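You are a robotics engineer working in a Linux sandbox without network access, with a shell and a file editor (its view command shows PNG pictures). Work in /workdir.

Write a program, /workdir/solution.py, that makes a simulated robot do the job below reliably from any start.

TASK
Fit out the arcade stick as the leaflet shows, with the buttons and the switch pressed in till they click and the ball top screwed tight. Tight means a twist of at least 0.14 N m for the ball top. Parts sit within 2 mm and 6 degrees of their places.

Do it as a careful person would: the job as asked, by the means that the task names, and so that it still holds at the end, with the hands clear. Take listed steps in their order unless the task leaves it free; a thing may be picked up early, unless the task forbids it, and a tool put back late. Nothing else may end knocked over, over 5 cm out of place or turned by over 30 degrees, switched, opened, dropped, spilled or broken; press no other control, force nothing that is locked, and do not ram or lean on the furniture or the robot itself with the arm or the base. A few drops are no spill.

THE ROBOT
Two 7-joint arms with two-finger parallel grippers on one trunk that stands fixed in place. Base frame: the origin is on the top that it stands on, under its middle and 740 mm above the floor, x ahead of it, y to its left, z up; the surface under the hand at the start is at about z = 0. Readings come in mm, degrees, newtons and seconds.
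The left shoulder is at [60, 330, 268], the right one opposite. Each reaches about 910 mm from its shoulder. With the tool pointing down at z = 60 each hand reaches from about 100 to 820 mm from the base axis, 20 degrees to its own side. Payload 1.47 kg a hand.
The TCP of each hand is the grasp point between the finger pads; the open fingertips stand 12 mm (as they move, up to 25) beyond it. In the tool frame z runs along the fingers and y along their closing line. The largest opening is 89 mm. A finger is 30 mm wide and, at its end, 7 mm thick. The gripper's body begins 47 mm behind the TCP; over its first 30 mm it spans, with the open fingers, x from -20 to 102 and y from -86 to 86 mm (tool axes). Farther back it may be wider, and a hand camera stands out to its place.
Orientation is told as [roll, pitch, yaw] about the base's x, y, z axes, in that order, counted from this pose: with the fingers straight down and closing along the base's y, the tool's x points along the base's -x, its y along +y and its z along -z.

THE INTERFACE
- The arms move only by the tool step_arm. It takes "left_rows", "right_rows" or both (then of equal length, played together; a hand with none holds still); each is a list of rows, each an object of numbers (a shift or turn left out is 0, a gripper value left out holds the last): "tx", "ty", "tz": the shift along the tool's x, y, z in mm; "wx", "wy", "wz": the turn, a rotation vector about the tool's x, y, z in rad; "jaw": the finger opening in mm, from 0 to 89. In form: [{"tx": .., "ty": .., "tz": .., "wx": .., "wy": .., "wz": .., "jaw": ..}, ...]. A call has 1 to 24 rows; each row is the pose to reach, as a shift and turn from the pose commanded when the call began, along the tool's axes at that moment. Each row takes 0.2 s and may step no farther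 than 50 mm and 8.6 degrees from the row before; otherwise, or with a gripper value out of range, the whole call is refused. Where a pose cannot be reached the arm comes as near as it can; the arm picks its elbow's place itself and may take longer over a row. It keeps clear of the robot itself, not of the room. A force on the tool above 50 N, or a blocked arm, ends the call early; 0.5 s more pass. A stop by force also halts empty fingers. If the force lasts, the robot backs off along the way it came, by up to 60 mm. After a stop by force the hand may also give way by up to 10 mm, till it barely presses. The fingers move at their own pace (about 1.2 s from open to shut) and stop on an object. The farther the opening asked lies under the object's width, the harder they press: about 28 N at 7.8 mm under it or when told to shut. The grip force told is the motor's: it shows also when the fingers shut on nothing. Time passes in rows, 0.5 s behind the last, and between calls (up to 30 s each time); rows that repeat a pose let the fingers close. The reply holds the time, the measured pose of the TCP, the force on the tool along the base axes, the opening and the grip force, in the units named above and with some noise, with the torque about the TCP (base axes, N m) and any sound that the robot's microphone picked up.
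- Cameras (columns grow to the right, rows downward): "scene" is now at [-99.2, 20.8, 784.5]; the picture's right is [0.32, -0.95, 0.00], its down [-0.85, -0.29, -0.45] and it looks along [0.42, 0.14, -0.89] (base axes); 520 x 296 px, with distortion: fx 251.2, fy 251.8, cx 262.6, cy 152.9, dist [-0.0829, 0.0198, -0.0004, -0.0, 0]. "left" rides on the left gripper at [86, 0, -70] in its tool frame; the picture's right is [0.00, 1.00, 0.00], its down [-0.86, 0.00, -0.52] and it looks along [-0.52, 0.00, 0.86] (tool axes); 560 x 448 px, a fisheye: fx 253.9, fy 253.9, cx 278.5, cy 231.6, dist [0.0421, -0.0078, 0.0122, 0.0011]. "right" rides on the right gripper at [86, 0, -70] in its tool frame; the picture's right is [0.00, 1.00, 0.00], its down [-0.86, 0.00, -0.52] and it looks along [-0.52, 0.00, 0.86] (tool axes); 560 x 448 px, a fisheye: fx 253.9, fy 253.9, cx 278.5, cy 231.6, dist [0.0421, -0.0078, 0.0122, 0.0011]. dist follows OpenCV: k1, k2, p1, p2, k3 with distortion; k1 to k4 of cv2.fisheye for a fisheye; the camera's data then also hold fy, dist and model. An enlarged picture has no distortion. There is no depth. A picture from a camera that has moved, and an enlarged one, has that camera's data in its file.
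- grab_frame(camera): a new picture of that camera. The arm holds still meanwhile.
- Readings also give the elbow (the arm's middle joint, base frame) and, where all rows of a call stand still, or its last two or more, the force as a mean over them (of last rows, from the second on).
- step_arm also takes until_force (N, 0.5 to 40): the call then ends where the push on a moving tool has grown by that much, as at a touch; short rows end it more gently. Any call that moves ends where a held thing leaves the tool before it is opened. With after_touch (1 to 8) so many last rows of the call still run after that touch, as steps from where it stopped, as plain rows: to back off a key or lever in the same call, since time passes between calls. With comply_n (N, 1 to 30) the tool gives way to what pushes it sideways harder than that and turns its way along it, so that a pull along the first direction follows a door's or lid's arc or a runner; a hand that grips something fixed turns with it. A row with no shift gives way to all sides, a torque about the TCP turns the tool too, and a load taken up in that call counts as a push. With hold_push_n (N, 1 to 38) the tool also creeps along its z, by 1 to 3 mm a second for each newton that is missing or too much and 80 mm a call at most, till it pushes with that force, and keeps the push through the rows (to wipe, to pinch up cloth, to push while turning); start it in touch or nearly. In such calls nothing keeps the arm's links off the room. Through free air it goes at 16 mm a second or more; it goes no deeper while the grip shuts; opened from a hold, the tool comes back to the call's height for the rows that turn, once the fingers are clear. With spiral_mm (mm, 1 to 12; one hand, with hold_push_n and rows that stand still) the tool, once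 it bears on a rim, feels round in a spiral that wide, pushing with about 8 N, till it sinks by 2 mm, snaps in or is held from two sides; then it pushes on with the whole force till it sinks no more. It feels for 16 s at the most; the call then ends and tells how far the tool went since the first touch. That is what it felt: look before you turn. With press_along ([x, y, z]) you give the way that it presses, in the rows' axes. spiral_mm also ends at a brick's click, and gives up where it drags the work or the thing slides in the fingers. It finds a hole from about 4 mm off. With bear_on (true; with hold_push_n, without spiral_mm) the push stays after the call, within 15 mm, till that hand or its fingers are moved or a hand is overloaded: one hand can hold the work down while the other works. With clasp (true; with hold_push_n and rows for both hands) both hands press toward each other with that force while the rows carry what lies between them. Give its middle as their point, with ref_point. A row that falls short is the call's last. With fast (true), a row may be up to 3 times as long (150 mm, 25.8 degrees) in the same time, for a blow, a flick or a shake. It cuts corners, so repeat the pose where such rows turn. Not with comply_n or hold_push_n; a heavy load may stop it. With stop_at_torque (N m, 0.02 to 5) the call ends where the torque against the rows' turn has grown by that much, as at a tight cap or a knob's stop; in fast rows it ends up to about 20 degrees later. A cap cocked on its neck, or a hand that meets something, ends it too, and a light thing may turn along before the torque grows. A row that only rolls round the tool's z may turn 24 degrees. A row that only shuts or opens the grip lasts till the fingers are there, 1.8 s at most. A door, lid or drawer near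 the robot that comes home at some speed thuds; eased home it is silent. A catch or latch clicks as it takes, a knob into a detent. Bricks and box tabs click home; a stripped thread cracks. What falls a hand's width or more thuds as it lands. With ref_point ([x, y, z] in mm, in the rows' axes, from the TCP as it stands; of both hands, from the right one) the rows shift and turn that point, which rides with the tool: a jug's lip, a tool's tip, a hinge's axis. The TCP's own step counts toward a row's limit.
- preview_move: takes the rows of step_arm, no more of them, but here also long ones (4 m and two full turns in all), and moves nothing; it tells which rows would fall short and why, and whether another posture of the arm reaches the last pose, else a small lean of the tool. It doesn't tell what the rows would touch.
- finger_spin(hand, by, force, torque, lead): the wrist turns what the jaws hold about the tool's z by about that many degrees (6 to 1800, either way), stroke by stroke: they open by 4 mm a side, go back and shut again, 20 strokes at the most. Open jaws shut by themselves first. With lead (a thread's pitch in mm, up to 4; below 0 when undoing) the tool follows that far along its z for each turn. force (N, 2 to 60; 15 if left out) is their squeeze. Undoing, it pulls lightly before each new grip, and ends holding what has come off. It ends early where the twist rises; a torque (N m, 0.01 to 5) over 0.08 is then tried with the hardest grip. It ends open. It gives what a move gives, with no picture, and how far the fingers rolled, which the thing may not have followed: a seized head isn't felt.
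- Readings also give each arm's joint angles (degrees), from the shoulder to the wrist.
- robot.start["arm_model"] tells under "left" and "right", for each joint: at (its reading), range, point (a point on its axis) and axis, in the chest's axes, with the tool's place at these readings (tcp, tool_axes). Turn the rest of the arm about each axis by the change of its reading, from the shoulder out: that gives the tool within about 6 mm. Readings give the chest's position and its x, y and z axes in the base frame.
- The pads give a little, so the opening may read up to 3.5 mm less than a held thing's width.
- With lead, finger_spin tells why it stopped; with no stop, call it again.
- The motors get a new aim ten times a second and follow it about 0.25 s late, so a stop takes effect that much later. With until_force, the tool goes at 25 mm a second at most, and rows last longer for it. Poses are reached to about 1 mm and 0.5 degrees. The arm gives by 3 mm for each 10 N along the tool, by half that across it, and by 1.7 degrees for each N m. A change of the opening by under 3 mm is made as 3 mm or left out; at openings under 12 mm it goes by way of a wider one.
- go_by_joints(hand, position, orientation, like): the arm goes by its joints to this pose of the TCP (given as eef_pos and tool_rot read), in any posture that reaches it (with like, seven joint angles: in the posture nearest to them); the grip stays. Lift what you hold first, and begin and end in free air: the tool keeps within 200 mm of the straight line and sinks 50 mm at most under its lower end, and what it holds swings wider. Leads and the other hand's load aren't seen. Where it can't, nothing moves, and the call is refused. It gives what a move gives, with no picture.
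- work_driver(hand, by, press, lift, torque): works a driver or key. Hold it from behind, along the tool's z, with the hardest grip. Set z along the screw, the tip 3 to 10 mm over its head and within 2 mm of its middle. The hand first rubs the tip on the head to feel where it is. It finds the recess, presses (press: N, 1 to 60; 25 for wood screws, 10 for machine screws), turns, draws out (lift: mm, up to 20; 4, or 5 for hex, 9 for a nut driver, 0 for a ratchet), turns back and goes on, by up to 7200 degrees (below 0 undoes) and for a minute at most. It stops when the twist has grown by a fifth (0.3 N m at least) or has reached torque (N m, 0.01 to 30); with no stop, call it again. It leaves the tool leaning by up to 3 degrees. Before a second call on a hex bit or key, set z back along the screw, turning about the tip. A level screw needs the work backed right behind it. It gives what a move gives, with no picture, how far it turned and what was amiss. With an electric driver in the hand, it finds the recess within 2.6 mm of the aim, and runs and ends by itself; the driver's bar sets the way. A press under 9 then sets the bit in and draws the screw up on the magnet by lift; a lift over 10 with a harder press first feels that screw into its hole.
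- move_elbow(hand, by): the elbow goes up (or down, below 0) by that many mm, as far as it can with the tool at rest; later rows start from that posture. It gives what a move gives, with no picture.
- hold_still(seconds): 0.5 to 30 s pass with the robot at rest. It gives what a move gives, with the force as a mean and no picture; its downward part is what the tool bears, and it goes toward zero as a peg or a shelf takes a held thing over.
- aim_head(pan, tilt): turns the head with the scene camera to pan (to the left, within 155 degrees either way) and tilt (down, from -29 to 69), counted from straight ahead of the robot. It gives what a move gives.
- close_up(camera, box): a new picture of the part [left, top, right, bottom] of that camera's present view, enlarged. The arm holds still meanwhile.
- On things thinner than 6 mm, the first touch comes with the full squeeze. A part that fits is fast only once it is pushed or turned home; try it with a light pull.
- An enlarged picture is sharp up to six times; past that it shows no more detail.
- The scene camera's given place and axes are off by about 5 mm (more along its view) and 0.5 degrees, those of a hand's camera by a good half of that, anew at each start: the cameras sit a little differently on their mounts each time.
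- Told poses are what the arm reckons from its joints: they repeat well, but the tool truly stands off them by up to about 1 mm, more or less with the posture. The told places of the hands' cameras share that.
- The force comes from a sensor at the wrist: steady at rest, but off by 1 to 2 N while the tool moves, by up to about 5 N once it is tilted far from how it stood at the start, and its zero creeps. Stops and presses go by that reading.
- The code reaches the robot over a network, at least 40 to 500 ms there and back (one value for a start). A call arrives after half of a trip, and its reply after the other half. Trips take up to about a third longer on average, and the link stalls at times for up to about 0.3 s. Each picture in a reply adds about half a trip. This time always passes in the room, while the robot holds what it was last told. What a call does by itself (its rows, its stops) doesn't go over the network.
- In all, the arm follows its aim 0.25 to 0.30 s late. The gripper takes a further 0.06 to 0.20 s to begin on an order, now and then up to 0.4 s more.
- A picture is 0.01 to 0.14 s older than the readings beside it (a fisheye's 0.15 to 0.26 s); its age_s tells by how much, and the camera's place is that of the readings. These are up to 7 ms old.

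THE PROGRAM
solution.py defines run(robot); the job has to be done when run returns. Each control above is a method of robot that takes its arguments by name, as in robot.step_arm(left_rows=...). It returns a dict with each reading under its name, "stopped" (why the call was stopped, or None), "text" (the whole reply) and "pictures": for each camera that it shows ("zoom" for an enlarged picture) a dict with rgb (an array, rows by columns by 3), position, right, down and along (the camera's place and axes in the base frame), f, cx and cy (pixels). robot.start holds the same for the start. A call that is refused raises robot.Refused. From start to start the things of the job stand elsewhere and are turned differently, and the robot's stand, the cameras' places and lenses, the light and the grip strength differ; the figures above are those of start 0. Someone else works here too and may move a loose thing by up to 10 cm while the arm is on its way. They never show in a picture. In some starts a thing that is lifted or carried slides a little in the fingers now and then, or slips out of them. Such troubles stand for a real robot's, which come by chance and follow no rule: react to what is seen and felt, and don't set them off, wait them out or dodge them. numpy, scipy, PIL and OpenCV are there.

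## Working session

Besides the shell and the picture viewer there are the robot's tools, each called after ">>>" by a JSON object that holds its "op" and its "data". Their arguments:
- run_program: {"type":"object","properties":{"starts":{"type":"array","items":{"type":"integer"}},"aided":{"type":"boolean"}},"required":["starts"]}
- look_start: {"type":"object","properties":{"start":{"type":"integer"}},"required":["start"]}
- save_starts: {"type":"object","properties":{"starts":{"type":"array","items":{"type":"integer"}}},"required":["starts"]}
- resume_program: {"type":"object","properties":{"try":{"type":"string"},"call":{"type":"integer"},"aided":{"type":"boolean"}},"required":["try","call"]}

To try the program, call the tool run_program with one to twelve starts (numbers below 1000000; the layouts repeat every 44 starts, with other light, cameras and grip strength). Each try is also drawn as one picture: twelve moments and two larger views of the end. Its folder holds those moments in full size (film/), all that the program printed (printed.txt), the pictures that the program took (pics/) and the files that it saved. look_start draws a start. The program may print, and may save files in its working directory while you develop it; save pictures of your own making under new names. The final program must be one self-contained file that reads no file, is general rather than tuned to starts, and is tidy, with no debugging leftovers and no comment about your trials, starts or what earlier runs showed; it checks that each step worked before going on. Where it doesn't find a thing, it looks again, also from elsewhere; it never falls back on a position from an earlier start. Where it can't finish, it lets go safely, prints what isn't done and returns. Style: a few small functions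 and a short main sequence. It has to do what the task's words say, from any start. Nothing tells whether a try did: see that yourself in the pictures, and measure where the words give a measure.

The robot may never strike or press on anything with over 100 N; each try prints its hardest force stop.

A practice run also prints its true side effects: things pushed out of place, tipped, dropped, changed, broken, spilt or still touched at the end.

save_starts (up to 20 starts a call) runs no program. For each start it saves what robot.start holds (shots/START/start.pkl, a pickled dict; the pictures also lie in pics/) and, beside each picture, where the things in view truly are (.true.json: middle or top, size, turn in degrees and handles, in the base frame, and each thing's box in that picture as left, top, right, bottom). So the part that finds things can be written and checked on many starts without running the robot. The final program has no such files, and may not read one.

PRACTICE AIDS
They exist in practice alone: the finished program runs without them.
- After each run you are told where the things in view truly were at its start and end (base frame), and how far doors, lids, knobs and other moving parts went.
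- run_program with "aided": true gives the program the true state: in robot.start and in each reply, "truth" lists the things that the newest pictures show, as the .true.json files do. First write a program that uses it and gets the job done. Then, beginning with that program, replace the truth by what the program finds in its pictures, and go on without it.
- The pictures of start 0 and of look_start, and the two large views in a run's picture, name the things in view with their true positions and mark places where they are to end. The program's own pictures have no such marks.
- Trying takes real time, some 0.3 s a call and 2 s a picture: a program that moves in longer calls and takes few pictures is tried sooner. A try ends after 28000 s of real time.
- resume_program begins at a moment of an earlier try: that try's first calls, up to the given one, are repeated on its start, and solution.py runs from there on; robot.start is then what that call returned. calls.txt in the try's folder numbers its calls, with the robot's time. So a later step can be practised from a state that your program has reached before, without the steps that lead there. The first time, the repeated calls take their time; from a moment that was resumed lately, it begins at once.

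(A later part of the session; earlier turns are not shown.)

```bash
cd /workdir; ls -la . dev dev/src; wc -l dev/src/*.py
```

```text
.:
total 92
drwxr-xr-x  8 agent agent  4096 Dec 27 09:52 .
drwxr-xr-x 22 root  root   4096 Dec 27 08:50 ..
drwxr-xr-x  2 agent agent  4096 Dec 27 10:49 __pycache__
drwxr-xr-x  3 agent agent  4096 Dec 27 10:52 dev
drwxr-xr-x  2 agent agent  4096 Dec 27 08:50 pics
drwxr-xr-x 34 agent agent  4096 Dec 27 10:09 runs
drwxr-xr-x 22 agent agent  4096 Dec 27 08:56 shots
-rw-r--r--  1 agent agent 57214 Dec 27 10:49 solution.py
drwxr-xr-x  3 agent agent  4096 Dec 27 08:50 start0

dev:
total 84
drwxr-xr-x 3 agent agent 4096 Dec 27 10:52 .
drwxr-xr-x 8 agent agent 4096 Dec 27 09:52 ..
-rwxr-xr-x 1 agent agent  174 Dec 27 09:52 build.sh
-rw-r--r-- 1 agent agent 4155 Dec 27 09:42 geo.py
-rw-r--r-- 1 agent agent 1687 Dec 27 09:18 kin0.py
-rw-r--r-- 1 agent agent 1355 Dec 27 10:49 lib.py
-rw-r--r-- 1 agent agent  734 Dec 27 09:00 mont.py
-rw-r--r-- 1 agent agent 3504 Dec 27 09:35 motion0.py
-rwxr-xr-x 1 agent agent  308 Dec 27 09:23 pp.sh
drwxr-xr-x 2 agent agent 4096 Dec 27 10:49 src
-rw-r--r-- 1 agent agent 3918 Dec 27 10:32 t_dims.py
-rw-r--r-- 1 agent agent  831 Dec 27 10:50 t_map.py
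-rw-r--r-- 1 agent agent 2267 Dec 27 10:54 t_plan.py
-rw-r--r-- 1 agent agent 2442 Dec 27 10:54 t_rec.py
-rw-r--r-- 1 agent agent  583 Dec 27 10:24 t_show.py
-rw-r--r-- 1 agent agent  289 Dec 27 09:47 tr.py
-rw-r--r-- 1 agent agent 2670 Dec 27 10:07 x_data.py
-rw-r--r-- 1 agent agent 3636 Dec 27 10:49 x_dbg.py
-rw-r--r-- 1 agent agent  806 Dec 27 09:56 x_dead.py
-rw-r--r-- 1 agent agent 1278 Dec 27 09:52 x_survey.py

dev/src:
total 80
drwxr-xr-x 2 agent agent 4096 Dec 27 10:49 .
drwxr-xr-x 3 agent agent 4096 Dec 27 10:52 ..
-rw-r--r-- 1 agent agent 1691 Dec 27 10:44 00_base.py
-rw-r--r-- 1 agent agent 6662 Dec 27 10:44 10_view.py
-rw-r--r-- 1 agent agent 4081 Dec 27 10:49 15_case.py
-rw-r--r-- 1 agent agent 9476 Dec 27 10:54 17_parts.py
-rw-r--r-- 1 agent agent 8471 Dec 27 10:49 20_hand.py
-rw-r--r-- 1 agent agent 5060 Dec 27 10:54 30_bench.py
-rw-r--r-- 1 agent agent 3546 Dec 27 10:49 40_route.py
-rw-r--r-- 1 agent agent 3736 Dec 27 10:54 50_find.py
-rw-r--r-- 1 agent agent 7787 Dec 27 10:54 60_move.py
-rw-r--r-- 1 agent agent 4693 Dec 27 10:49 70_fit.py
   63 dev/src/00_base.py
  145 dev/src/10_view.py
   86 dev/src/15_case.py
  157 dev/src/17_parts.py
  174 dev/src/20_hand.py
   97 dev/src/30_bench.py
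   88 dev/src/40_route.py
   86 dev/src/50_find.py
  167 dev/src/60_move.py
  123 dev/src/70_fit.py
 1186 total
```

```bash
cd /workdir; cat dev/src/00_base.py dev/src/10_view.py dev/src/15_case.py
```

```text
"""Fits out the arcade stick as its leaflet shows.

Lengths are in mm and angles in degrees. A pose is a 4 x 4 matrix in the base frame.
"""
import itertools
from collections import namedtuple
from functools import cached_property, lru_cache

import cv2
import numpy as np
from numpy.linalg import inv, norm
from scipy.spatial.transform import Rotation


class Trouble(Exception):
    """A step did not go as planned."""


# ---------------------------------------------------------------- geometry

def shift(x=0, y=0, z=0):
    pose = np.eye(4)
    pose[:3, 3] = x, y, z
    return pose


def turn(x=0, y=0, z=0):
    pose = np.eye(4)
    pose[:3, :3] = Rotation.from_rotvec([x, y, z], degrees=True).as_matrix()
    return pose


def moved(pose, points):
    return np.asarray(points) @ pose[:3, :3].T + pose[:3, 3]


def spin_of(pose):
    """The pose's turn as a rotation vector."""
    return Rotation.from_matrix(pose[:3, :3]).as_rotvec(degrees=True)


def tilt_of(pose):
    """How far the pose's z leans from straight up."""
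    return np.degrees(np.arccos(np.clip(pose[2, 2], -1, 1)))


def standing(point, axis):
    """The pose at a point with its z along an axis and its y level."""
    x, y, z = axis
    return shift(*point) @ turn(z=np.degrees(np.arctan2(y, x))) @ turn(y=np.degrees(np.arctan2(np.hypot(x, y), z)))


def box(xs, ys, zs):
    return np.array(list(itertools.product(xs, ys, zs)), float)


def lathe(*profile, count=48):
    """Points on the rings (radius, height) of a round piece."""
    angles = np.linspace(0, 2 * np.pi, count, endpoint=False)
    return np.array([(r * np.cos(a), r * np.sin(a), z) for r, z in profile for a in angles])


DOWN = turn(y=180)


# ---------------------------------------------------------------- pictures

# Each colour as (log red / green, log blue / green), once the table's colour is balanced to TABLE_RGB.
TINTS = {"table": (-0.18, 0.02), "tray": (0.15, -0.29), "white": (0.03, -0.05), "blue": (-0.38, 0.45),
         "purple": (0.28, 0.3), "red": (0.8, -0.1), "orange": (0.62, -0.68), "yellow": (0.18, -0.85),
         "green": (-0.55, -0.45)}
COLOURS = [*TINTS, "black"]
TABLE_RGB = np.array([0.83, 1, 1.015])


def told_pose(picture):
    return np.vstack([np.transpose([picture[key] for key in ("right", "down", "along", "position")]), [0, 0, 0, 1]])


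def project(lens, points):
    """Array positions (column, row) of points given in the camera's frame."""
    x, y, z = np.moveaxis(points, -1, 0)
    scale = 1 / np.maximum(z, 1e-3)
    if lens.get("model") == "fisheye":
        radius = np.hypot(x, y) + 1e-9
        angle = np.minimum(np.arctan2(radius, z), 1.5)
        scale = angle * np.polyval([*lens["dist"][::-1], 1], angle ** 2) / radius
    return np.stack([lens["f"] * x * scale + lens["cx"], lens.get("fy", lens["f"]) * y * scale + lens["cy"]], -1) - 0.5


def sample(image, pixels):
    return cv2.remap(image, pixels.astype(np.float32), None, cv2.INTER_LINEAR)


def blur(image, sigma):
    return cv2.GaussianBlur(image.astype(np.float32), (0, 0), sigma)


def white_balance(views):
    """Gains that give the table its standard colour in these pictures."""
    rgb = np.concatenate([view.rgb.reshape(-1, 3) for view in views])
    rgb = rgb[rgb[:, 1] > 60]
    red, _, blue = ratios = (rgb / rgb[:, 1:2]).T
    return TABLE_RGB / np.median(ratios[:, (red > 0.55) & (red < 0.92) & (abs(blue - 1) < 0.25)], axis=1)


class View:
    """A picture from a hand's camera."""

    def __init__(self, hand, picture):
        self.hand, self.picture, self.told = hand, picture, told_pose(picture)
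        self.rgb, self.opening, self.hiding = blur(picture["rgb"], 0.7), hand["grip_width"], []

    @property
    def pose(self):
        return self.told @ self.hand.mount

    def pixels(self, points):
        return project(self.picture, moved(inv(self.pose), points))

    def scale(self, point):
        """Pixels to the mm at a point."""
        return self.picture["f"] / norm(point - self.pose[:3, 3], axis=-1)

    @cached_property
    def tints(self):
        """Each pixel's number in COLOURS, however dark it is."""
        red, green, blue = np.moveaxis(np.log(self.rgb * self.hand.gains + 8), -1, 0)
        return np.argmin([(red - green - a) ** 2 + (blue - green - b) ** 2 for a, b in TINTS.values()], axis=0)

    @cached_property
    def labels(self):
        """The same, with black for what is dark and dull."""
        value = self.rgb.max(axis=2)
        dull = self.rgb.min(axis=2) > 0.6 * value - 10
        return np.where(dull & (value < 0.42 * np.percentile(value, 75)), COLOURS.index("black"), self.tints)

    @cached_property
    def in_sight(self):
        """1 where the picture shows the room, 0 where it shows the gripper or nothing."""
        sight = np.ones(self.rgb.shape[:2], np.float32)
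        body = box(np.linspace(-20, 20, 5), np.linspace(-90, 90, 9), (-45, -70))
        for piece in [body, *fingers(self.opening), *self.hiding]:
            pixels = project(self.picture, moved(inv(self.hand.eye @ self.hand.mount), piece))
            cv2.fillConvexPoly(sight, cv2.convexHull(np.clip(pixels, -1e4, 1e4).astype(np.int32)), 0)
        rows, columns = np.indices(sight.shape)
        sight[np.hypot(columns - self.picture["cx"], rows - self.picture["cy"]) > 1.1 * self.picture["f"]] = 0
        return cv2.erode(sight, np.ones((9, 9)), borderValue=0)

    def shows(self, pixels):
        return sample(self.in_sight, np.reshape(pixels, (1, -1, 2)))[0] > 0.5


def trace(view, mask, pixels, normals, reach):
    """Seeks, along each normal, the sharp edge where the mask ends; gives the places and which were found."""
    steps = np.arange(-reach - 2.5, reach + 2.6, 0.25)
    places = pixels[:, None] + steps[:, None] * normals[:, None]
    rgb, inside = sample(view.rgb, places), sample(mask, places)
    score = norm(rgb[:, 13:-7] - rgb[:, 7:-13], axis=2) * (1 - 0.5 * (steps[10:-10] / reach) ** 2)
    gate = inside[:, :-20] * (1 - 0.85 * inside[:, 20:])
    score *= cv2.dilate(gate, np.ones((1, 9)))
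    best = score.argmax(axis=1)
    within = (np.abs(places - np.divide(mask.shape[::-1], 2)) < np.divide(mask.shape[::-1], 2) - 1).all(axis=(1, 2))
    return places[np.arange(len(best)), best + 10], within & (score.max(axis=1) > 2)


def twist(values):
    return shift(*values[:3]) @ turn(*values[3:6])


def fit(thing, views, pose, spread, reaches, axes=None):
    """Moves a thing's pose till its outline lies on the edges in the views.

    spread tells how far each shift and turn (along axes) may be off; six more values free the camera's
    mount too. Gives the pose and the share of the outline that is borne out.
    """
    spread, mount = np.array(spread, float), views[0].hand.mount
    frame = np.eye(4) if axes is None else axes.copy()
    frame[:3, 3] = moved(pose, thing.middle)
    masks, values = [thing.mask(view) for view in views], np.zeros(len(spread))

    def placed(values):
        if len(values) > 6:
            views[0].hand.mount = mount @ twist((values * spread)[6:])
        return frame @ twist(values * spread) @ inv(frame) @ pose

    def misses(values):
        at = placed(values)
        return np.concatenate([((view.pixels(moved(at, points)) - edge) * normals).sum(axis=1)
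                               for view, points, normals, edge in found])

    for reach in reaches:
        found, count = [], 0
        for view, mask in zip(views, masks):
            at, scale = placed(values), view.scale(frame[:3, 3])
            points, normals = thing.outline(view, at)
            if len(points):
                edge, good = trace(view, mask, view.pixels(moved(at, points)), normals, max(reach * scale, 1.5))
                found.append((view, points[good], normals[good] / scale, edge[good]))
                count += len(points)
        if sum(len(points) for _, points, _, _ in found) < 10:
            return placed(values), 0
        for _ in range(4):
            miss = misses(values)
            slopes = np.array([misses(values + nudge) - miss for nudge in 0.01 * np.eye(len(values))]) / 0.01
            weighted = slopes * 6000 / count / (1 + (4 * miss / reach) ** 2)
            values = values - np.linalg.solve(weighted @ slopes.T + np.eye(len(values)), weighted @ miss + values)
    return placed(values), np.sum(np.abs(misses(values)) < reaches[-1] / 2) / count


# ---------------------------------------------------------------- the case

PANEL = 55
SHAFT, SHAFT_TOP = (-12, 88), 92
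SLOT, SLOT_HALF = (66, 112), (7, 10)
SMALL_HOLES = [(68, -24), (68, -62), (68, -100)]
FAR_HOLES = [(6, -2), (20, -41), (20, -80), (14, -119)]
NEAR_HOLES = [(-35, -2), (-21, -41), (-21, -80), (-27, -119)]
PLACES = [SLOT, *SMALL_HOLES, *FAR_HOLES, *NEAR_HOLES, SHAFT]


def circle(centre, radius):
    """Points round a dark disc on the panel, with their outward directions."""
    outward = lathe((1, 0), count=32)
    return np.c_[outward * radius + (*centre, PANEL), outward]


def oblong(centre, half, count=8):
    """The same for a dark oblong."""
    sides = np.array([p for s in (1, -1) for t in np.linspace(-0.8, 0.8, count) for p in ((s, t, 0), (t, s, 0))])
    return np.c_[sides * (*half, 0) + (*centre, PANEL), np.trunc(sides)]


class Case:
    """The case: its pose, and the dark openings and rim of its panel."""
    middle = (0, 0, PANEL)

    def __init__(self):
        self.pose = None
        self.openings = {hole: circle(hole, 12.1 if hole in SMALL_HOLES else 15.1)
                         for hole in SMALL_HOLES + FAR_HOLES + NEAR_HOLES}
        self.openings.update({SLOT: oblong(SLOT, SLOT_HALF), SHAFT: circle(SHAFT, 11)})

    def covers(self, points, margin=0):
        return (np.abs(moved(inv(self.pose), points)[..., :2]) < np.add((95, 145), margin)).all(axis=-1)

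    @staticmethod
    def mask(view):
        value = view.rgb.mean(axis=2)
        return (value < 0.6 * cv2.dilate(value, np.ones((7, 7)))).astype(np.float32)

    def outline(self, view, pose):
        rim = oblong((0, 0), (91.1, 141.3), 30) * (1, 1, 1, -1, -1, 1)
        points, outward = np.hsplit(np.vstack([rim, *self.openings.values()]), 2)
        pixels = view.pixels(moved(pose, points))
        normals = view.pixels(moved(pose, points + outward)) - pixels
        along = view.pixels(moved(pose, points + np.cross(outward, (0, 0, 1)))) - pixels
        along /= norm(along, axis=1, keepdims=True)
        normals -= along * (normals * along).sum(axis=1, keepdims=True)
        seen = view.shows(pixels)
        return points[seen], (normals / norm(normals, axis=1, keepdims=True))[seen]

    def search(self, view):
        """The pose at which the panel best matches a wide picture."""
        cell, cells = 4, np.moveaxis(np.mgrid[-100:700:4, -500:600:4, PANEL:PANEL + 1], 0, -1)[:, :, 0]
        plan = sample(blur(view.rgb.mean(axis=2), 0.7), view.pixels(cells))
        picture = np.full((360, 360), 0.4, np.float32)
        picture[89:271, 39:321] = 1
        picture[97:115, 39:321] = 0.5
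        for edge in self.openings.values():
            cv2.fillConvexPoly(picture, cv2.convexHull((edge[:, 1::-1] + 180).astype(np.int32)), 0)
        matches = []
        for yaw in range(-180, 180, 5):
            turned = cv2.warpAffine(picture, cv2.getRotationMatrix2D((180, 180), yaw, 1), (360, 360), borderValue=0.4)
            template = cv2.resize(turned, None, fx=1 / cell, fy=1 / cell, interpolation=cv2.INTER_AREA)
            _, score, _, (column, row) = cv2.minMaxLoc(cv2.matchTemplate(plan, template, cv2.TM_CCOEFF_NORMED))
            matches.append((score, shift(*(cells[row, column, :2] + 178)) @ turn(z=yaw)))
        return max(matches, key=lambda match: match[0])[1]

    def find(self, views):
        """Finds the case afresh in any of these wide pictures."""
        fits = [fit(self, [view], self.search(view), [5, 5, 3, 0.5, 0.5, 3], [8, 4, 2, 1.5]) for view in views]
        pose, share = max(fits, key=lambda result: result[1])
        if share < 0.55:
            raise Trouble("the case is not to be seen")
        self.pose = shift(*pose[:2, 3]) @ turn(z=spin_of(pose)[2])

    def follow(self, view):
        """Measures the case anew from near by; tells how far it stands from where it stood."""
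        before = self.pose
        self.pose, share = fit(self, [view], before, [3, 3, 0, 0, 0, 1], [5, 3, 1.5, 1])
        if share < 0.55:
            self.find([view])
        return norm((self.pose - before)[:2, 3])
```

```bash
cd /workdir; cat dev/src/17_parts.py dev/src/20_hand.py
```

```text
# ---------------------------------------------------------------- the parts

# A shape is a stack of convex pieces, of which the trim is not of the part's colour. patch: its radius seen
# from above; waist: the height at which it is gripped; lying: the tilts at which it rests, besides upright.
Shape = namedtuple("Shape", "name pieces trim patch waist lying")


def button(name, r):
    pieces = [lathe((r - 1.8, 0), (r, 1.8), (r, 7.8)), lathe((r, 7.8), (r, 19)),
              lathe((r + 1.8, 19), (r + 1.8, 21.2), (r + 1.2, 22)),
              lathe((r - 2.5, 22), (r - 2.5, 25.5), (r - 3.1, 26), (r / 3, 27))]
    return Shape(name, pieces, [0], r, 20.5, [85, 180])


def slab(*sections):
    """The corners of the oblongs (half depth, half width, height) of a square piece."""
    return np.vstack([box((-x, x), (-y, y), [z]) for x, y, z in sections])


LARGE, SMALL = button("large button", 14.7), button("small button", 11.7)
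SWITCH = Shape("switch", [slab((6.3, 9.3, 0), (6.3, 9.3, 2.4)), slab((6.3, 9.3, 2.4), (6.3, 9.3, 13.8)),
                          slab((6.3, 9.3, 13.8), (6.3, 9.3, 15.4)), slab((8, 11, 15.4), (8, 11, 17.8)),
                          slab((4, 7.7, 17.8), (4, 7.7, 20.9), (3.3, 7.1, 22))], [0, 2, 3], 8, 16.6, [84, 180])
SLEEVE = Shape("sleeve", [lathe((6.25, 0), (6.25, 31))], [], 6, 24, [90])
WASHER = Shape("washer", [lathe((18.95, 0), (18.95, 2))], [], 17, 1, [])
BALL = Shape("ball", [lathe(*[(17.45 * np.sin(a), 16.6 + 17.45 * np.cos(a)) for a in np.linspace(0, 2.83, 22)])],
             [], 15, 16.6, range(15, 181, 15))
TABLE_SPREAD, HAND_SPREAD = (4, 4, 2, 5, 5, 10), (2, 1, 2, 1.5, 6, 2)


class Part:
    """A loose part and its place on the case. Its frame has z up along its axis, from the middle of its foot."""

    def __init__(self, shape, colour, place):
        self.shape, self.colour, self.place = shape, colour, place
        self.points = np.vstack(shape.pieces)
        self.middle = np.array([0, 0, shape.waist if shape is BALL else self.points[:, 2].max() / 2])
        self.yaws = range(0, 360, 90 if shape is SWITCH else 15)
        self.last_seen, self.seen_from, self.bad_grips = [], [], []

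    def __str__(self):
        return f"the {self.colour} {self.shape.name}"

    def mask(self, view):
        """Where a view shows the part's colour; glare is bridged, thin dark lines are left out."""
        colours = [self.colour, *["purple"] * (self.colour in ("blue", "red"))]
        mask = np.isin(view.labels if self.colour in ("black", "white") else view.tints, list(map(COLOURS.index, colours)))
        if self.shape is not SWITCH:
            mask = grown(grown(opened(mask, 2), 20), -20)
        if self.shape.trim:
            value = view.rgb.max(axis=2)
            mask &= value > 0.8 * cv2.morphologyEx(value, cv2.MORPH_CLOSE, disc(12))
        return blur(mask, 1)

    def paint(self, view, pose):
        """A picture of the pieces' numbers (-1 for none), and their outlines as points and as pixels."""
        image, hulls = np.full(view.rgb.shape[:2], -1, np.int16), {}
        level = moved(inv(pose), view.pose[:3, 3])[2]
        gaps = [max(piece[:, 2].min() - level, level - piece[:, 2].max()) for piece in self.shape.pieces]
        for number in np.argsort(gaps)[::-1]:
            pixels = np.clip(view.pixels(moved(pose, self.shape.pieces[number])), -1e4, 1e4)
            order = cv2.convexHull(np.float32(pixels), returnPoints=False).ravel()
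            cv2.fillConvexPoly(image, np.int32(pixels[order] * 16), int(number), shift=4)
            hulls[number] = self.shape.pieces[number][[*order, order[0]]], pixels[[*order, order[0]]]
        return image, hulls

    def coloured(self, numbers):
        return (numbers >= 0) & ~np.isin(numbers, self.shape.trim)

    def outline(self, view, pose):
        """Points along the border of the part's colour, and their outward directions in the picture."""
        image, hulls = self.paint(view, pose)
        found = []
        for number, (corners, pixels) in hulls.items():
            sides = np.diff(pixels, axis=0)
            lengths = norm(sides, axis=1) + 1e-9
            index = np.interp(np.arange(0, lengths.sum(), 5), np.r_[0, np.cumsum(lengths)], np.arange(len(pixels)))
            side = index.astype(int)
            points = corners[side] + np.diff(corners, axis=0)[side] * (index - side)[:, None]
            normals = (sides[:, ::-1] * (1, -1) / lengths[:, None])[side]
            pixels = view.pixels(moved(pose, points))
            inner, outer = cv2.remap(image, np.float32([pixels - 1.5 * normals, pixels + 2 * normals]), None, cv2.INTER_NEAREST)
            border = (inner == number) & (self.coloured(inner) != self.coloured(outer)) & view.shows(pixels)
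            found.append(np.c_[points, normals * (-1 if number in self.shape.trim else 1)][border])
        return np.hsplit(np.vstack(found), [3])

    def match(self, view, mask, pose):
        """Slides the part, at its height, onto the patch of its colour: (score, pose)."""
        inner, patch = (cv2.resize(np.float32(image), None, fx=0.25, fy=0.25, interpolation=cv2.INTER_AREA)
                        for image in (self.coloured(self.paint(view, pose)[0]), mask))
        kernel = 1.6 * inner - 0.6 * cv2.dilate(inner, disc(30 if self.shape is SWITCH else 8))
        scores = cv2.matchTemplate(np.pad(patch, 45), kernel / (inner.sum() + 1), cv2.TM_CCORR)
        _, score, _, best = cv2.minMaxLoc(scores)
        centre, *aside = view.pixels(moved(pose, self.middle) + [(0, 0, 0), (1, 0, 0), (0, 1, 0)])
        return score, shift(*np.linalg.solve(np.transpose(aside - centre), 4 * np.subtract(best, 45))) @ pose

    def refine(self, views, pose, spread=TABLE_SPREAD, axes=None):
        spread = np.multiply(spread, [1, 1, 1, *[self.shape is not BALL] * 3])
        return fit(self, views, pose, spread, [2, 1.5, 1, 0.6], axes)

    def merit(self, pose, share):
        """A fit's share, less something for an unlikely way to rest."""
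        return share - 0.1 * min(abs(tilt_of(pose) - tilt) / 10 + (tilt == 180) * 2 for tilt in [0, *self.shape.lying])

    def recognise(self, view, near):
        """The part's pose in a close-up of a place, whichever way up it lies, and that pose's merit."""
        square = self.shape is SWITCH
        ways = [turn(z=yaw) @ turn(y=tilt) @ turn(z=roll)
                for tilt in ([0] if self.shape is BALL else [0, *self.shape.lying])
                for yaw in range(0, 360 if tilt % 180 else 180 if square else 1, 15)
                for roll in ((0, 90) if square and tilt % 180 else (0,))]
        mask, guesses = self.mask(view), []
        for way in ways:
            foot = (*moved(way, self.middle)[:2], moved(way, self.points)[:, 2].min())
            guesses.append(self.match(view, mask, shift(*near - foot) @ way))
        guesses = guesses[:1] + sorted(guesses[1:], key=lambda guess: -guess[0])[:4]
        fits = [(*self.refine([view], pose), score) for score, pose in guesses if score > 0.3]
        fits = [(pose, self.merit(pose, share), score) for pose, share, score in fits]
        return max(fits, key=lambda entry: entry[1] + entry[2] / 2, default=(None, 0))[:2]

    def confirm(self, first, second, pose):
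        """Betters the pose seen in a first view with a second one."""
        again, share = self.refine([second], self.match(second, self.mask(second), pose)[1])
        if share < 0.5 or again[:3, 2] @ pose[:3, 2] < 0.97:
            raise Trouble("it is not as it first seemed")
        middles = np.array([moved(pose, self.middle), moved(again, self.middle)])
        rays = middles - [first.pose[:3, 3], second.pose[:3, 3]]
        across = np.array([1.003 * np.eye(3) - np.outer(ray, ray) / (ray @ ray) for ray in rays])
        middle = np.linalg.solve(across.sum(axis=0), np.einsum("nij,nj->i", across, middles))
        both, joint_share = self.refine([first, second], shift(*middle - middles[1]) @ again)
        return both if joint_share > 0.7 * share else again

    def squared(self, pose):
        """The pose without a lean that is too slight to be sure of; a round part's with its y level."""
        if tilt_of(pose) < 5:
            way = turn(z=np.degrees(np.arctan2(pose[1, 0], pose[0, 0])))
        else:
            way = shift(*-pose[:3, 3]) @ pose if self.shape is SWITCH else standing((0, 0, 0), pose[:3, 2])
        return shift(*moved(pose, self.middle)) @ way @ shift(*-self.middle)

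    def with_bore(self, view, pose):
        """The ball's pose, turned as the dark bore in a view tells; unchanged if it shows no bore."""
        centre = moved(pose, self.middle)
        toward = standing((0, 0, 0), view.pose[:3, 3] - centre)
        x, y = np.mgrid[-1.5:1.5:0.02, -1.5:1.5:0.02]
        angle = np.hypot(x, y)
        directions = moved(toward, np.dstack([x * np.sinc(angle / np.pi), y * np.sinc(angle / np.pi), np.cos(angle)]))
        pixels = view.pixels(centre + 17.1 * directions).astype(np.float32)
        red, shown = sample(view.rgb[..., 0], pixels), (angle < 1.3) & (sample(view.in_sight, pixels) > 0.5)
        darkness = 1 - red / (cv2.morphologyEx(red, cv2.MORPH_CLOSE, disc(36)) + 1)
        _, numbers, stats, _ = cv2.connectedComponentsWithStats(np.uint8(opened((darkness > 0.3) & shown, 8)))
        if len(stats) < 2 or stats[1:, 4].max() < 120:
            return pose
        bore = directions[numbers == 1 + stats[1:, 4].argmax()].mean(axis=0)
        return standing(centre, -bore) @ shift(*-self.middle)


# ---------------------------------------------------------------- the hands

PARKED = np.array([80, 0, -168, 80, 0, 100, 0])


def fingertip(opening):
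    """How far the fingertips stand beyond the TCP."""
    return np.interp(opening, [0, 13, 27, 50, 70, 89], [24.3, 25.2, 25.2, 22.9, 18.7, 12.3])


def prism(xs, *sections, spacing=8):
    """Points that fill a piece of the gripper: between xs, through sections (least y, greatest y, z)."""
    def spread(a, b):
        return np.linspace(a, b, int(np.abs(np.subtract(b, a)).max() / spacing) + 2)
    return np.vstack([box(spread(*xs), spread(low, high), [z])
                      for first, second in zip(sections, sections[1:]) for low, high, z in spread(first, second)])


def fingers(opening):
    """The pads and the brackets of the fingers, as convex pieces in the tool's frame."""
    tip, half = fingertip(opening), opening / 2
    pad = prism((-15, 15), (half, half + 7, tip), (half, half + 14, tip - 38))
    bracket = prism((-15, 15), (half, half + 14, tip - 38), (half, half + 38, tip - 56), (half, half + 42, -77))
    return [piece * (1, side, 1) for piece in (pad, bracket) for side in (1, -1)]


HOUSING = np.vstack([prism((-20, 20), (-55, 55, -47), (-55, 55, -77), spacing=12),
                     prism((-40, 40), (-55, 55, -77), (-45, 45, -150), (-45, 45, -290), spacing=20),
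                     prism((-62, -40), (-25, 25, -90), (-25, 25, -130), spacing=20),
                     prism((66, 104), (-18, 18, -47), (-18, 18, -95), spacing=12)])


@lru_cache
def gripper(opening):
    return np.vstack([HOUSING, *fingers(opening)])


class Hand:
    """One arm with its gripper and its camera."""

    def __init__(self, robot, name):
        self.robot, self.name, self.reading = robot, name, robot.start
        self.arm = robot.start["arm_model"][name]
        self.side = 1 if name == "left" else -1
        self.shoulder = np.add(self.arm["point"][0], robot.start["chest position"])
        self.lens = robot.start["pictures"][name]
        self.eye = inv(self.pose) @ told_pose(self.lens)
        self.mount, self.gains = np.eye(4), None
        self.part = self.hold = None

    def __getitem__(self, key):
        return self.reading[f"{self.name}_{key}"]

    @property
    def pose(self):
        pose = shift(*self["eef_pos"])
        pose[:3, :3] = Rotation.from_euler("xyz", self["tool_rot"], degrees=True).as_matrix()
        return pose @ DOWN

    @property
    def parked(self):
        return abs(self["joint angles"][0] + self["joint angles"][2] - PARKED[0] - PARKED[2]) < 10 and self.pose[2, 3] > 400

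    @property
    def load(self):
        """The held part's points in the tool's frame."""
        return moved(inv(self.hold), self.part.points) if self.part else np.empty((0, 3))

    def forward(self, joints):
        """The tool's pose, and the joints' points and axes, at these joint angles."""
        frame, points, axes = shift(*self.robot.start["chest position"]), [], []
        for axis, point, angle in zip(self.arm["axis"], self.arm["point"], np.subtract(joints, self.arm["at"])):
            points.append(moved(frame, point))
            axes.append(frame[:3, :3] @ axis)
            link = np.eye(4)
            link[:3, :3] = cv2.Rodrigues(np.multiply(axis, np.radians(angle)))[0]
            link[:3, 3] = point - link[:3, :3] @ point
            frame = frame @ link
        tool = shift(*self.arm["tcp"])
        tool[:3, :3] = np.transpose(self.arm["tool_axes"])
        return frame @ tool, np.array(points), np.array(axes)

    def solve(self, pose):
        """Joint angles for a pose, elbow up and well inside the joints' ranges, or None."""
        x, y, _ = moved(pose, (0, 0, -200)) - self.shoulder
        joints = np.array([-self.side * np.degrees(np.arctan2(y, x)), 10, 0, 70, 0, 60, 0])
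        low, high = np.transpose(self.arm["range"])
        for count in range(30):
            tool, points, axes = self.forward(joints)
            twist = spin_of(pose @ inv(tool))
            error = np.r_[pose[:3, 3] - tool[:3, 3], 200 * np.radians(twist)]
            if norm(error) < 0.2:
                room = np.minimum(joints - low, high - joints)
                return joints if (room > [15, 10, 0, 6, 40, 10, 20]).all() and joints[3] > 15 else None
            slopes = np.vstack([np.cross(axes, tool[:3, 3] - points).T, 200 * axes.T]) * [1, 1, 0, 1, 1, 1, 1]
            change = np.degrees(slopes.T @ np.linalg.solve(slopes @ slopes.T + 25 * np.eye(6), error))
            joints += change * min(1, 25 / np.abs(change[:6]).max()) if count else np.eye(7)[6] * (twist @ axes[6])
            joints[6] = (joints[6] + 180) % 360 - 180
        return None

    def strain(self, pose):
        """A cost for how awkward a pose is: the wrist is best at middle reach, the camera outward."""
        out = (moved(pose, (0, 0, -290)) - self.shoulder)[:2]
        return abs(norm(out) - 420) / 6 - 10 * pose[:2, 0] @ out / norm(out) + 25 * self.parked

    def forearm(self, joints):
        """Points along the underside of the forearm."""
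        elbow, wrist = self.forward(joints)[1][[3, 5]]
        return (np.linspace(elbow, wrist, 8)[:, None] + box((-40, 40), (-40, 40), [-55])).reshape(-1, 3)

    def step(self, rows, **options):
        self.reading = self.robot.step_arm(**{f"{self.name}_rows": rows}, **options)
        return self.reading["stopped"]

    def rows_to(self, pose, stride=45):
        """Rows along the straight line to a pose."""
        way = inv(self.pose) @ pose
        length, angle = norm(way[:3, 3]), norm(spin_of(way))
        count = int(max(length / stride, angle / 8)) + 1
        shares = np.arange(1, count + 1) / count
        whole = np.r_[way[:3, 3], np.radians(spin_of(way))]
        return [dict(zip(("tx", "ty", "tz", "wx", "wy", "wz"), (whole * share).tolist())) for share in shares]

    def move(self, pose, stride=45, **options):
        """Goes straight to a pose; tells whether it got there."""
        rows = self.rows_to(pose, stride)
        if self.step(rows[:24], **options):
            return False
        return self.move(pose, stride, **options) if len(rows) > 24 else norm((self.pose - pose)[:3, 3]) < 3

    def swing(self, joints, pose=None):
        """Goes by the joints to a posture, or to a pose that lies near it."""
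        start = np.array(self["joint angles"])
        stops = np.linspace(start, joints, int(abs((joints - start)[[0, 2]].sum()) / 55) + 2)[1:]
        for stop in stops:
            aim = pose if pose is not None and np.allclose(stop, joints) else self.forward(stop)[0]
            angles = Rotation.from_matrix((aim @ DOWN)[:3, :3]).as_euler("xyz", degrees=True)
            try:
                self.reading = self.robot.go_by_joints(hand=self.name, position=aim[:3, 3].tolist(),
                                                       orientation=angles.tolist(), like=stop.tolist())
            except self.robot.Refused as refusal:
                raise Trouble(str(refusal))
            if self.reading["stopped"]:
                raise Trouble(self.reading["stopped"])

    def go(self, pose):
        """Swings to a pose in free air."""
        joints = self.solve(pose)
        if joints is None:
            raise Trouble("out of reach")
        self.swing(joints, pose)

    def jaw(self, opening):
        self.step([{"jaw": float(opening)}] * 2)

    def outward(self, bearing, radius, height):
        """A pose round the shoulder, the tool down and the camera outward; the bearing counts toward the middle."""
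        return shift(*self.shoulder[:2]) @ turn(z=-self.side * bearing) @ shift(radius, 0, height) @ turn(z=180) @ DOWN

    def look(self, point=None, radius=0):
        """A picture: all that the camera sees, or a close-up round a point."""
        self.reading = self.robot.hold_still(seconds=0.5)
        if point is None:
            view = View(self, self.robot.grab_frame(camera=self.name)["pictures"][self.name])
            view.hiding = [self.load] if self.part else []
            return view
        eye = self.pose @ self.eye @ self.mount
        centre = project(self.lens, moved(inv(eye), [point]))[0]
        half = max(40, self.lens["f"] * radius / norm(point - eye[:3, 3]))
        corners = np.clip([centre - half, centre + half], 0, self.lens["rgb"].shape[1::-1])
        reply = self.robot.close_up(camera=self.name, box=corners.astype(int).ravel().tolist())
        return View(self, reply["pictures"]["zoom"])
```

```bash
cd /workdir; cat dev/src/30_bench.py dev/src/40_route.py dev/src/50_find.py
```

```text
# ---------------------------------------------------------------- the bench

CELL, CORNER = 2, np.array([-160, -760])
CELLS = np.moveaxis(np.mgrid[CORNER[0]:800:CELL, CORNER[1]:800:CELL, 0:1], 0, -1)[:, :, 0].astype(np.float32)
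MARGINS = (4, 10, 22)
THING = 38


def disc(radius):
    return cv2.getStructuringElement(cv2.MORPH_ELLIPSE, (2 * round(radius / CELL) + 1,) * 2)


def within(point, radius):
    """The cells that lie this near a point."""
    return norm(CELLS[..., :2] - point[:2], axis=2) < radius


def grown(mask, radius):
    return (cv2.dilate if radius > 0 else cv2.erode)(np.uint8(mask), disc(abs(radius))) > 0


def opened(mask, radius):
    """The mask without its patches that are narrower than a disc."""
    return grown(grown(mask, -radius), radius)


class Bench:
    """A plan of the table made from several wide pictures: each cell's colour and how high things stand on it."""

    def __init__(self, views, case, hands):
        self.case, on_case = case, case.covers(CELLS)
        self.cells = CELLS + np.multiply.outer(11 + PANEL * on_case, (0, 0, 1))
        votes = sum(self.poll(view) for view in views)
        self.shares = dict(zip(COLOURS, votes / (votes.sum(axis=0) + 0.2)))
        taken = (self.shares["table"] + 0.5 * self.shares["tray"] < 0.22) & ~case.covers(CELLS, 6)
        self.large = opened(grown(grown(taken, 4), -4), 32)
        coloured = sum(self.shares[colour] for colour in COLOURS[3:]) > 0.4
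        self.things = (opened(taken, 4) & ~grown(self.large, 14) | grown(self.large, -12)
                       | grown(opened(coloured & ~case.covers(CELLS, 14), 2), 2))
        tray = opened(self.shares["tray"] > self.shares["table"], 6)
        rims = grown(tray, 2) & ~grown(tray, -2) | self.large
        self.fixed = np.max([4 * tray, 8 * rims, PANEL * on_case, self.tall_things(hands)], axis=0).astype(np.float32)
        self.update()

    def tall_things(self, hands):
        """The heights of the leaflets that lean behind the case, the wall, the robot and the stick's shaft."""
        x, y, _ = np.moveaxis(CELLS, -1, 0)
        leaflets = self.large & (x > self.case.pose[0, 3] + 150)
        depth = x - np.maximum.accumulate(np.where(leaflets, CORNER[0], x))
        return np.max([leaflets * np.minimum(2.8 * depth + 11, 275),
                       1000 * (x > x[opened(self.shares["table"] > 0.5, 20)].max()),
                       150 * within((0, 0), 52) + 450 * (x < 0) * (abs(y) < 35),
                       *(260 * within(hand.shoulder, 60) for hand in hands),
                       SHAFT_TOP * within(moved(self.case.pose, (*SHAFT, 0)), 8)], axis=0)

    def update(self):
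        self.heights = np.maximum(self.fixed, np.float32(THING) * self.things)
        self.swollen = np.array([cv2.dilate(self.heights, disc(margin)) for margin in MARGINS])

    def poll(self, view):
        """What one picture says of each cell's colour, weighted by how squarely it looks at it."""
        rays = view.pose[:3, 3] - self.cells
        hidden = self.case.covers(self.cells + rays * (PANEL - self.cells[..., 2:]) / rays[..., 2:])
        pixels = view.pixels(self.cells).astype(np.float32)
        weight = sample(view.in_sight, pixels) * np.clip(2.5 * rays[..., 2] / norm(rays, axis=2) - 1, 0, 1)
        weight[hidden & (self.cells[..., 2] < PANEL)] = 0
        labels = cv2.remap(np.uint8(view.labels), pixels, None, cv2.INTER_NEAREST)
        return np.equal.outer(range(len(COLOURS)), labels) * np.float32(weight)

    def spots(self, colour, radius):
        """Places where a patch of about this colour and radius lies, the likeliest first."""
        inner, ring = disc(radius), disc(radius + 14) - np.pad(disc(radius + 6), 4)
        score = cv2.filter2D(self.shares[colour], -1, inner / inner.sum())
        score -= cv2.filter2D(self.shares[colour], -1, ring / ring.sum())
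        peaks = (score == cv2.dilate(score, disc(radius + 4))) & (score > 0.15)
        score -= 0.4 * (grown(self.large, -10) | (self.fixed > 20) | self.case.covers(CELLS, 10))
        score -= np.maximum(norm(CELLS[..., :2] - self.case.pose[:2, 3], axis=2) - 420, 0) / 400
        spots = []
        for spot in self.cells[peaks][np.argsort(-score[peaks])] - (0, 0, 9):
            places = moved(self.case.pose, [(*place, PANEL) for place in PLACES])
            if norm(np.array([*places, *spots]) - spot, axis=1).min() > 14:
                spots.append(spot)
        return spots

    def forget(self, point, radius):
        """Takes a part off the plan."""
        self.things = opened(self.things & ~within(point, radius + 19), 2)
        for share in self.shares.values():
            share[within(point, radius + 8)] = 0
        self.update()

    def intrusion(self, points):
        """How deep the points reach into what stands on the table, for each of the MARGINS round it."""
        rows, columns = np.clip((points[:, :2] - CORNER) / CELL + 0.5, 0, np.subtract(CELLS.shape[:2], 1)).astype(int).T
        return np.maximum(self.swollen[:, rows, columns] - points[:, 2], 0).max(axis=1)


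# ---------------------------------------------------------------- finding the way

FREE_AIR = 155


def raised(pose, height=FREE_AIR):
    return shift(z=max(0, height - pose[2, 3])) @ pose


def crowding(bench, points):
    """A cost for how near these points come to things; infinite where they would hit."""
    depths = bench.intrusion(points)
    return np.inf if depths[0] > 7 else 30 * depths[0] + np.dot(depths[1:] > 4, (25, 10))


def reaches(hand, bench, pose):
    """Whether the arm can take this pose, and come down to it from free air."""
    joints = hand.solve(pose)
    return joints is not None and not bench.intrusion(hand.forearm(joints))[0] and hand.solve(raised(pose)) is not None


def leg_is_clear(hand, bench, start, end):
    cloud = np.vstack([gripper(round(hand["grip_width"])), hand.load])
    for joints in np.linspace(start, end, int(np.abs(np.subtract(end, start)).max() / 4) + 2)[1:-1]:
        if bench.intrusion(np.vstack([moved(hand.forward(joints)[0], cloud) - (0, 0, 8), hand.forearm(joints)]))[0]:
            return False
    return True


def rise(hand):
    if hand.pose[2, 3] < FREE_AIR - 5:
        hand.move(raised(hand.pose))


def travel(hand, bench, goal=None):
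    """Lifts the tool and takes it by the lowest clear way to above the goal; with no goal, parks the arm."""
    def above(pose, height):
        out = pose[:2, 3] - hand.shoulder[:2]
        inward = out * (np.clip(norm(out), 300, 800 - 0.6 * height) / norm(out) - 1)
        return hand.solve(shift(*inward) @ raised(pose, height))

    rise(hand)
    start, goal = hand.pose, None if goal is None else raised(goal)
    ends = [[start]] if goal is None else [[goal], [start], [start, goal]]
    detours = ([above(pose, height) for pose in poses] for height in (230, 360) for poses in ends)
    for route in itertools.chain([[]], detours, [[hand.solve(hand.outward(20, 350, 400))]]):
        stops = [hand["joint angles"], *route, PARKED if goal is None else hand.solve(goal)]
        if all(stop is not None for stop in stops) and all(leg_is_clear(hand, bench, *leg) for leg in zip(stops, stops[1:])):
            try:
                for joints in route:
                    hand.swing(joints)
                return hand.swing(stops[-1], goal)
            except Trouble:
                continue
    raise Trouble("there is no clear way")


class Job:
    """The hands, and what they have seen of the case and the bench."""

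    def __init__(self, robot):
        self.hands = [Hand(robot, "right"), Hand(robot, "left")]
        self.case, self.bench = Case(), None

    def other(self, hand):
        return self.hands[hand is self.hands[0]]

    def park(self, hand):
        if not hand.parked:
            travel(hand, self.bench) if self.bench else hand.swing(PARKED)

    def bring(self, hand, goal):
        """Takes a hand to above a goal, with the other one out of its way."""
        self.park(self.other(hand))
        travel(hand, self.bench, goal)

    def first_reached(self, choices):
        """Brings a hand to above the cheapest of the choices (cost, hand, pose, ...) that it can get to."""
        choices = sorted((choice for choice in choices if choice[0] < np.inf), key=lambda choice: choice[0])
        for choice in itertools.islice((choice for choice in choices if reaches(choice[1], self.bench, choice[2])), 8):
            try:
                self.bring(*choice[1:3])
                return choice[1:]
            except Trouble:
                continue
        raise Trouble("no hand gets there")


# ---------------------------------------------------------------- looking for things

SURVEY = [(-45, 400), (-5, 430), (25, 400), (45, 560), (55, 380), (80, 300)]


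def calibrate(hand, case):
    """Finds how the hand's camera truly sits, from pictures of the panel all round."""
    out = moved(case.pose, (-20, -50, 0))[:2] - hand.shoulder[:2]
    above = hand.outward(-hand.side * np.degrees(np.arctan2(out[1], out[0])), np.clip(norm(out), 300, 600), 340)
    hand.go(above)
    views = []
    for yaw in (-135, -45, 45, 135):
        hand.go(shift(z=-150) @ above @ turn(z=yaw))
        views.append(hand.look())
    hand.go(above)
    case.find(views)
    case.pose, _ = fit(case, views, case.pose, [5, 5, 0, 0, 0, 2, 3, 3, 4, 0.4, 0.4, 0.4], [10, 5, 2, 1])


def survey(job):
    """Looks the whole table over with both hands, and draws up its plan."""
    views = []
    for hand in job.hands:
        job.park(job.other(hand))
        if job.bench:
            job.bring(hand, hand.outward(*SURVEY[0], 340))
        for bearing, radius in SURVEY:
            hand.go(hand.outward(bearing, radius, 340))
            views.append(hand.look())
        if hand.gains is None:
            hand.gains = white_balance(views[-len(SURVEY):])
            job.case.find(views)
            calibrate(hand, job.case)
    if job.bench:
        job.case.find(views)
    job.bench = Bench(views, job.case, job.hands)


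def alike(rays, ray):
    """A cost for looking along a ray from much the same side as before."""
    return sum(100 * max(0, old[:2] @ ray[:2] / norm(old[:2]) / norm(ray[:2])) ** 2 for old in rays)


def viewpoints(job, point, seen_from):
    """Poses from which a hand sees a point aslant and from a new side, as (cost, hand, pose)."""
    for yaw, back, height in itertools.product(range(0, 360, 30), (20, 70, 120), (FREE_AIR, 230, 320)):
        pose = shift(*point[:2]) @ turn(z=yaw) @ shift(-back, 0, max(height, point[2] + 130)) @ DOWN
        ray = moved(pose, job.hands[0].eye[:3, 3]) - point
        sight = point + np.outer(np.linspace(35, 200, 30), ray / norm(ray)) - (0, 0, 10)
        cost = crowding(job.bench, moved(pose, gripper(60))) + min(5 * job.bench.intrusion(sight)[0], 200)
        cost += height / 2 + abs(back - 70) / 2 + alike(seen_from, ray)
        for hand in job.hands:
            yield cost + hand.strain(pose), hand, pose


def inspect(job, part, spot):
    """A close-up of a spot and the part's pose in it, or None for the pose if it is not there."""
    hand, _ = job.first_reached(viewpoints(job, spot, part.seen_from))
    view = hand.look(spot + (0, 0, 12), 40)
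    pose, merit = part.recognise(view, spot + (0, 0, 10 * (part.shape is WASHER)))
    rivals = [Part(shape, colour, None) for shape, colour, _ in LEAFLET if colour == part.colour and shape is not part.shape]
    if merit < 0.5 or any(rival.recognise(view, spot)[1] > merit for rival in rivals[:1]):
        return view, None
    part.seen_from.append(view.pose[:3, 3] - spot)
    return view, pose


def find(job, part):
    """Looks where the part was last seen, then at the likely spots, then the table over anew."""
    for again in (False, True):
        if again:
            survey(job)
        spots = job.bench.spots(part.colour, part.shape.patch)[:4]
        for spot in part.last_seen + spots:
            try:
                view, pose = inspect(job, part, spot)
            except Trouble:
                continue
            if pose is not None:
                part.last_seen = [np.r_[moved(pose, part.middle)[:2], spot[2]]]
                job.bench.forget(part.last_seen[0], part.shape.patch)
                return view, pose
        part.last_seen = []
    raise Trouble("it is nowhere to be seen")
```

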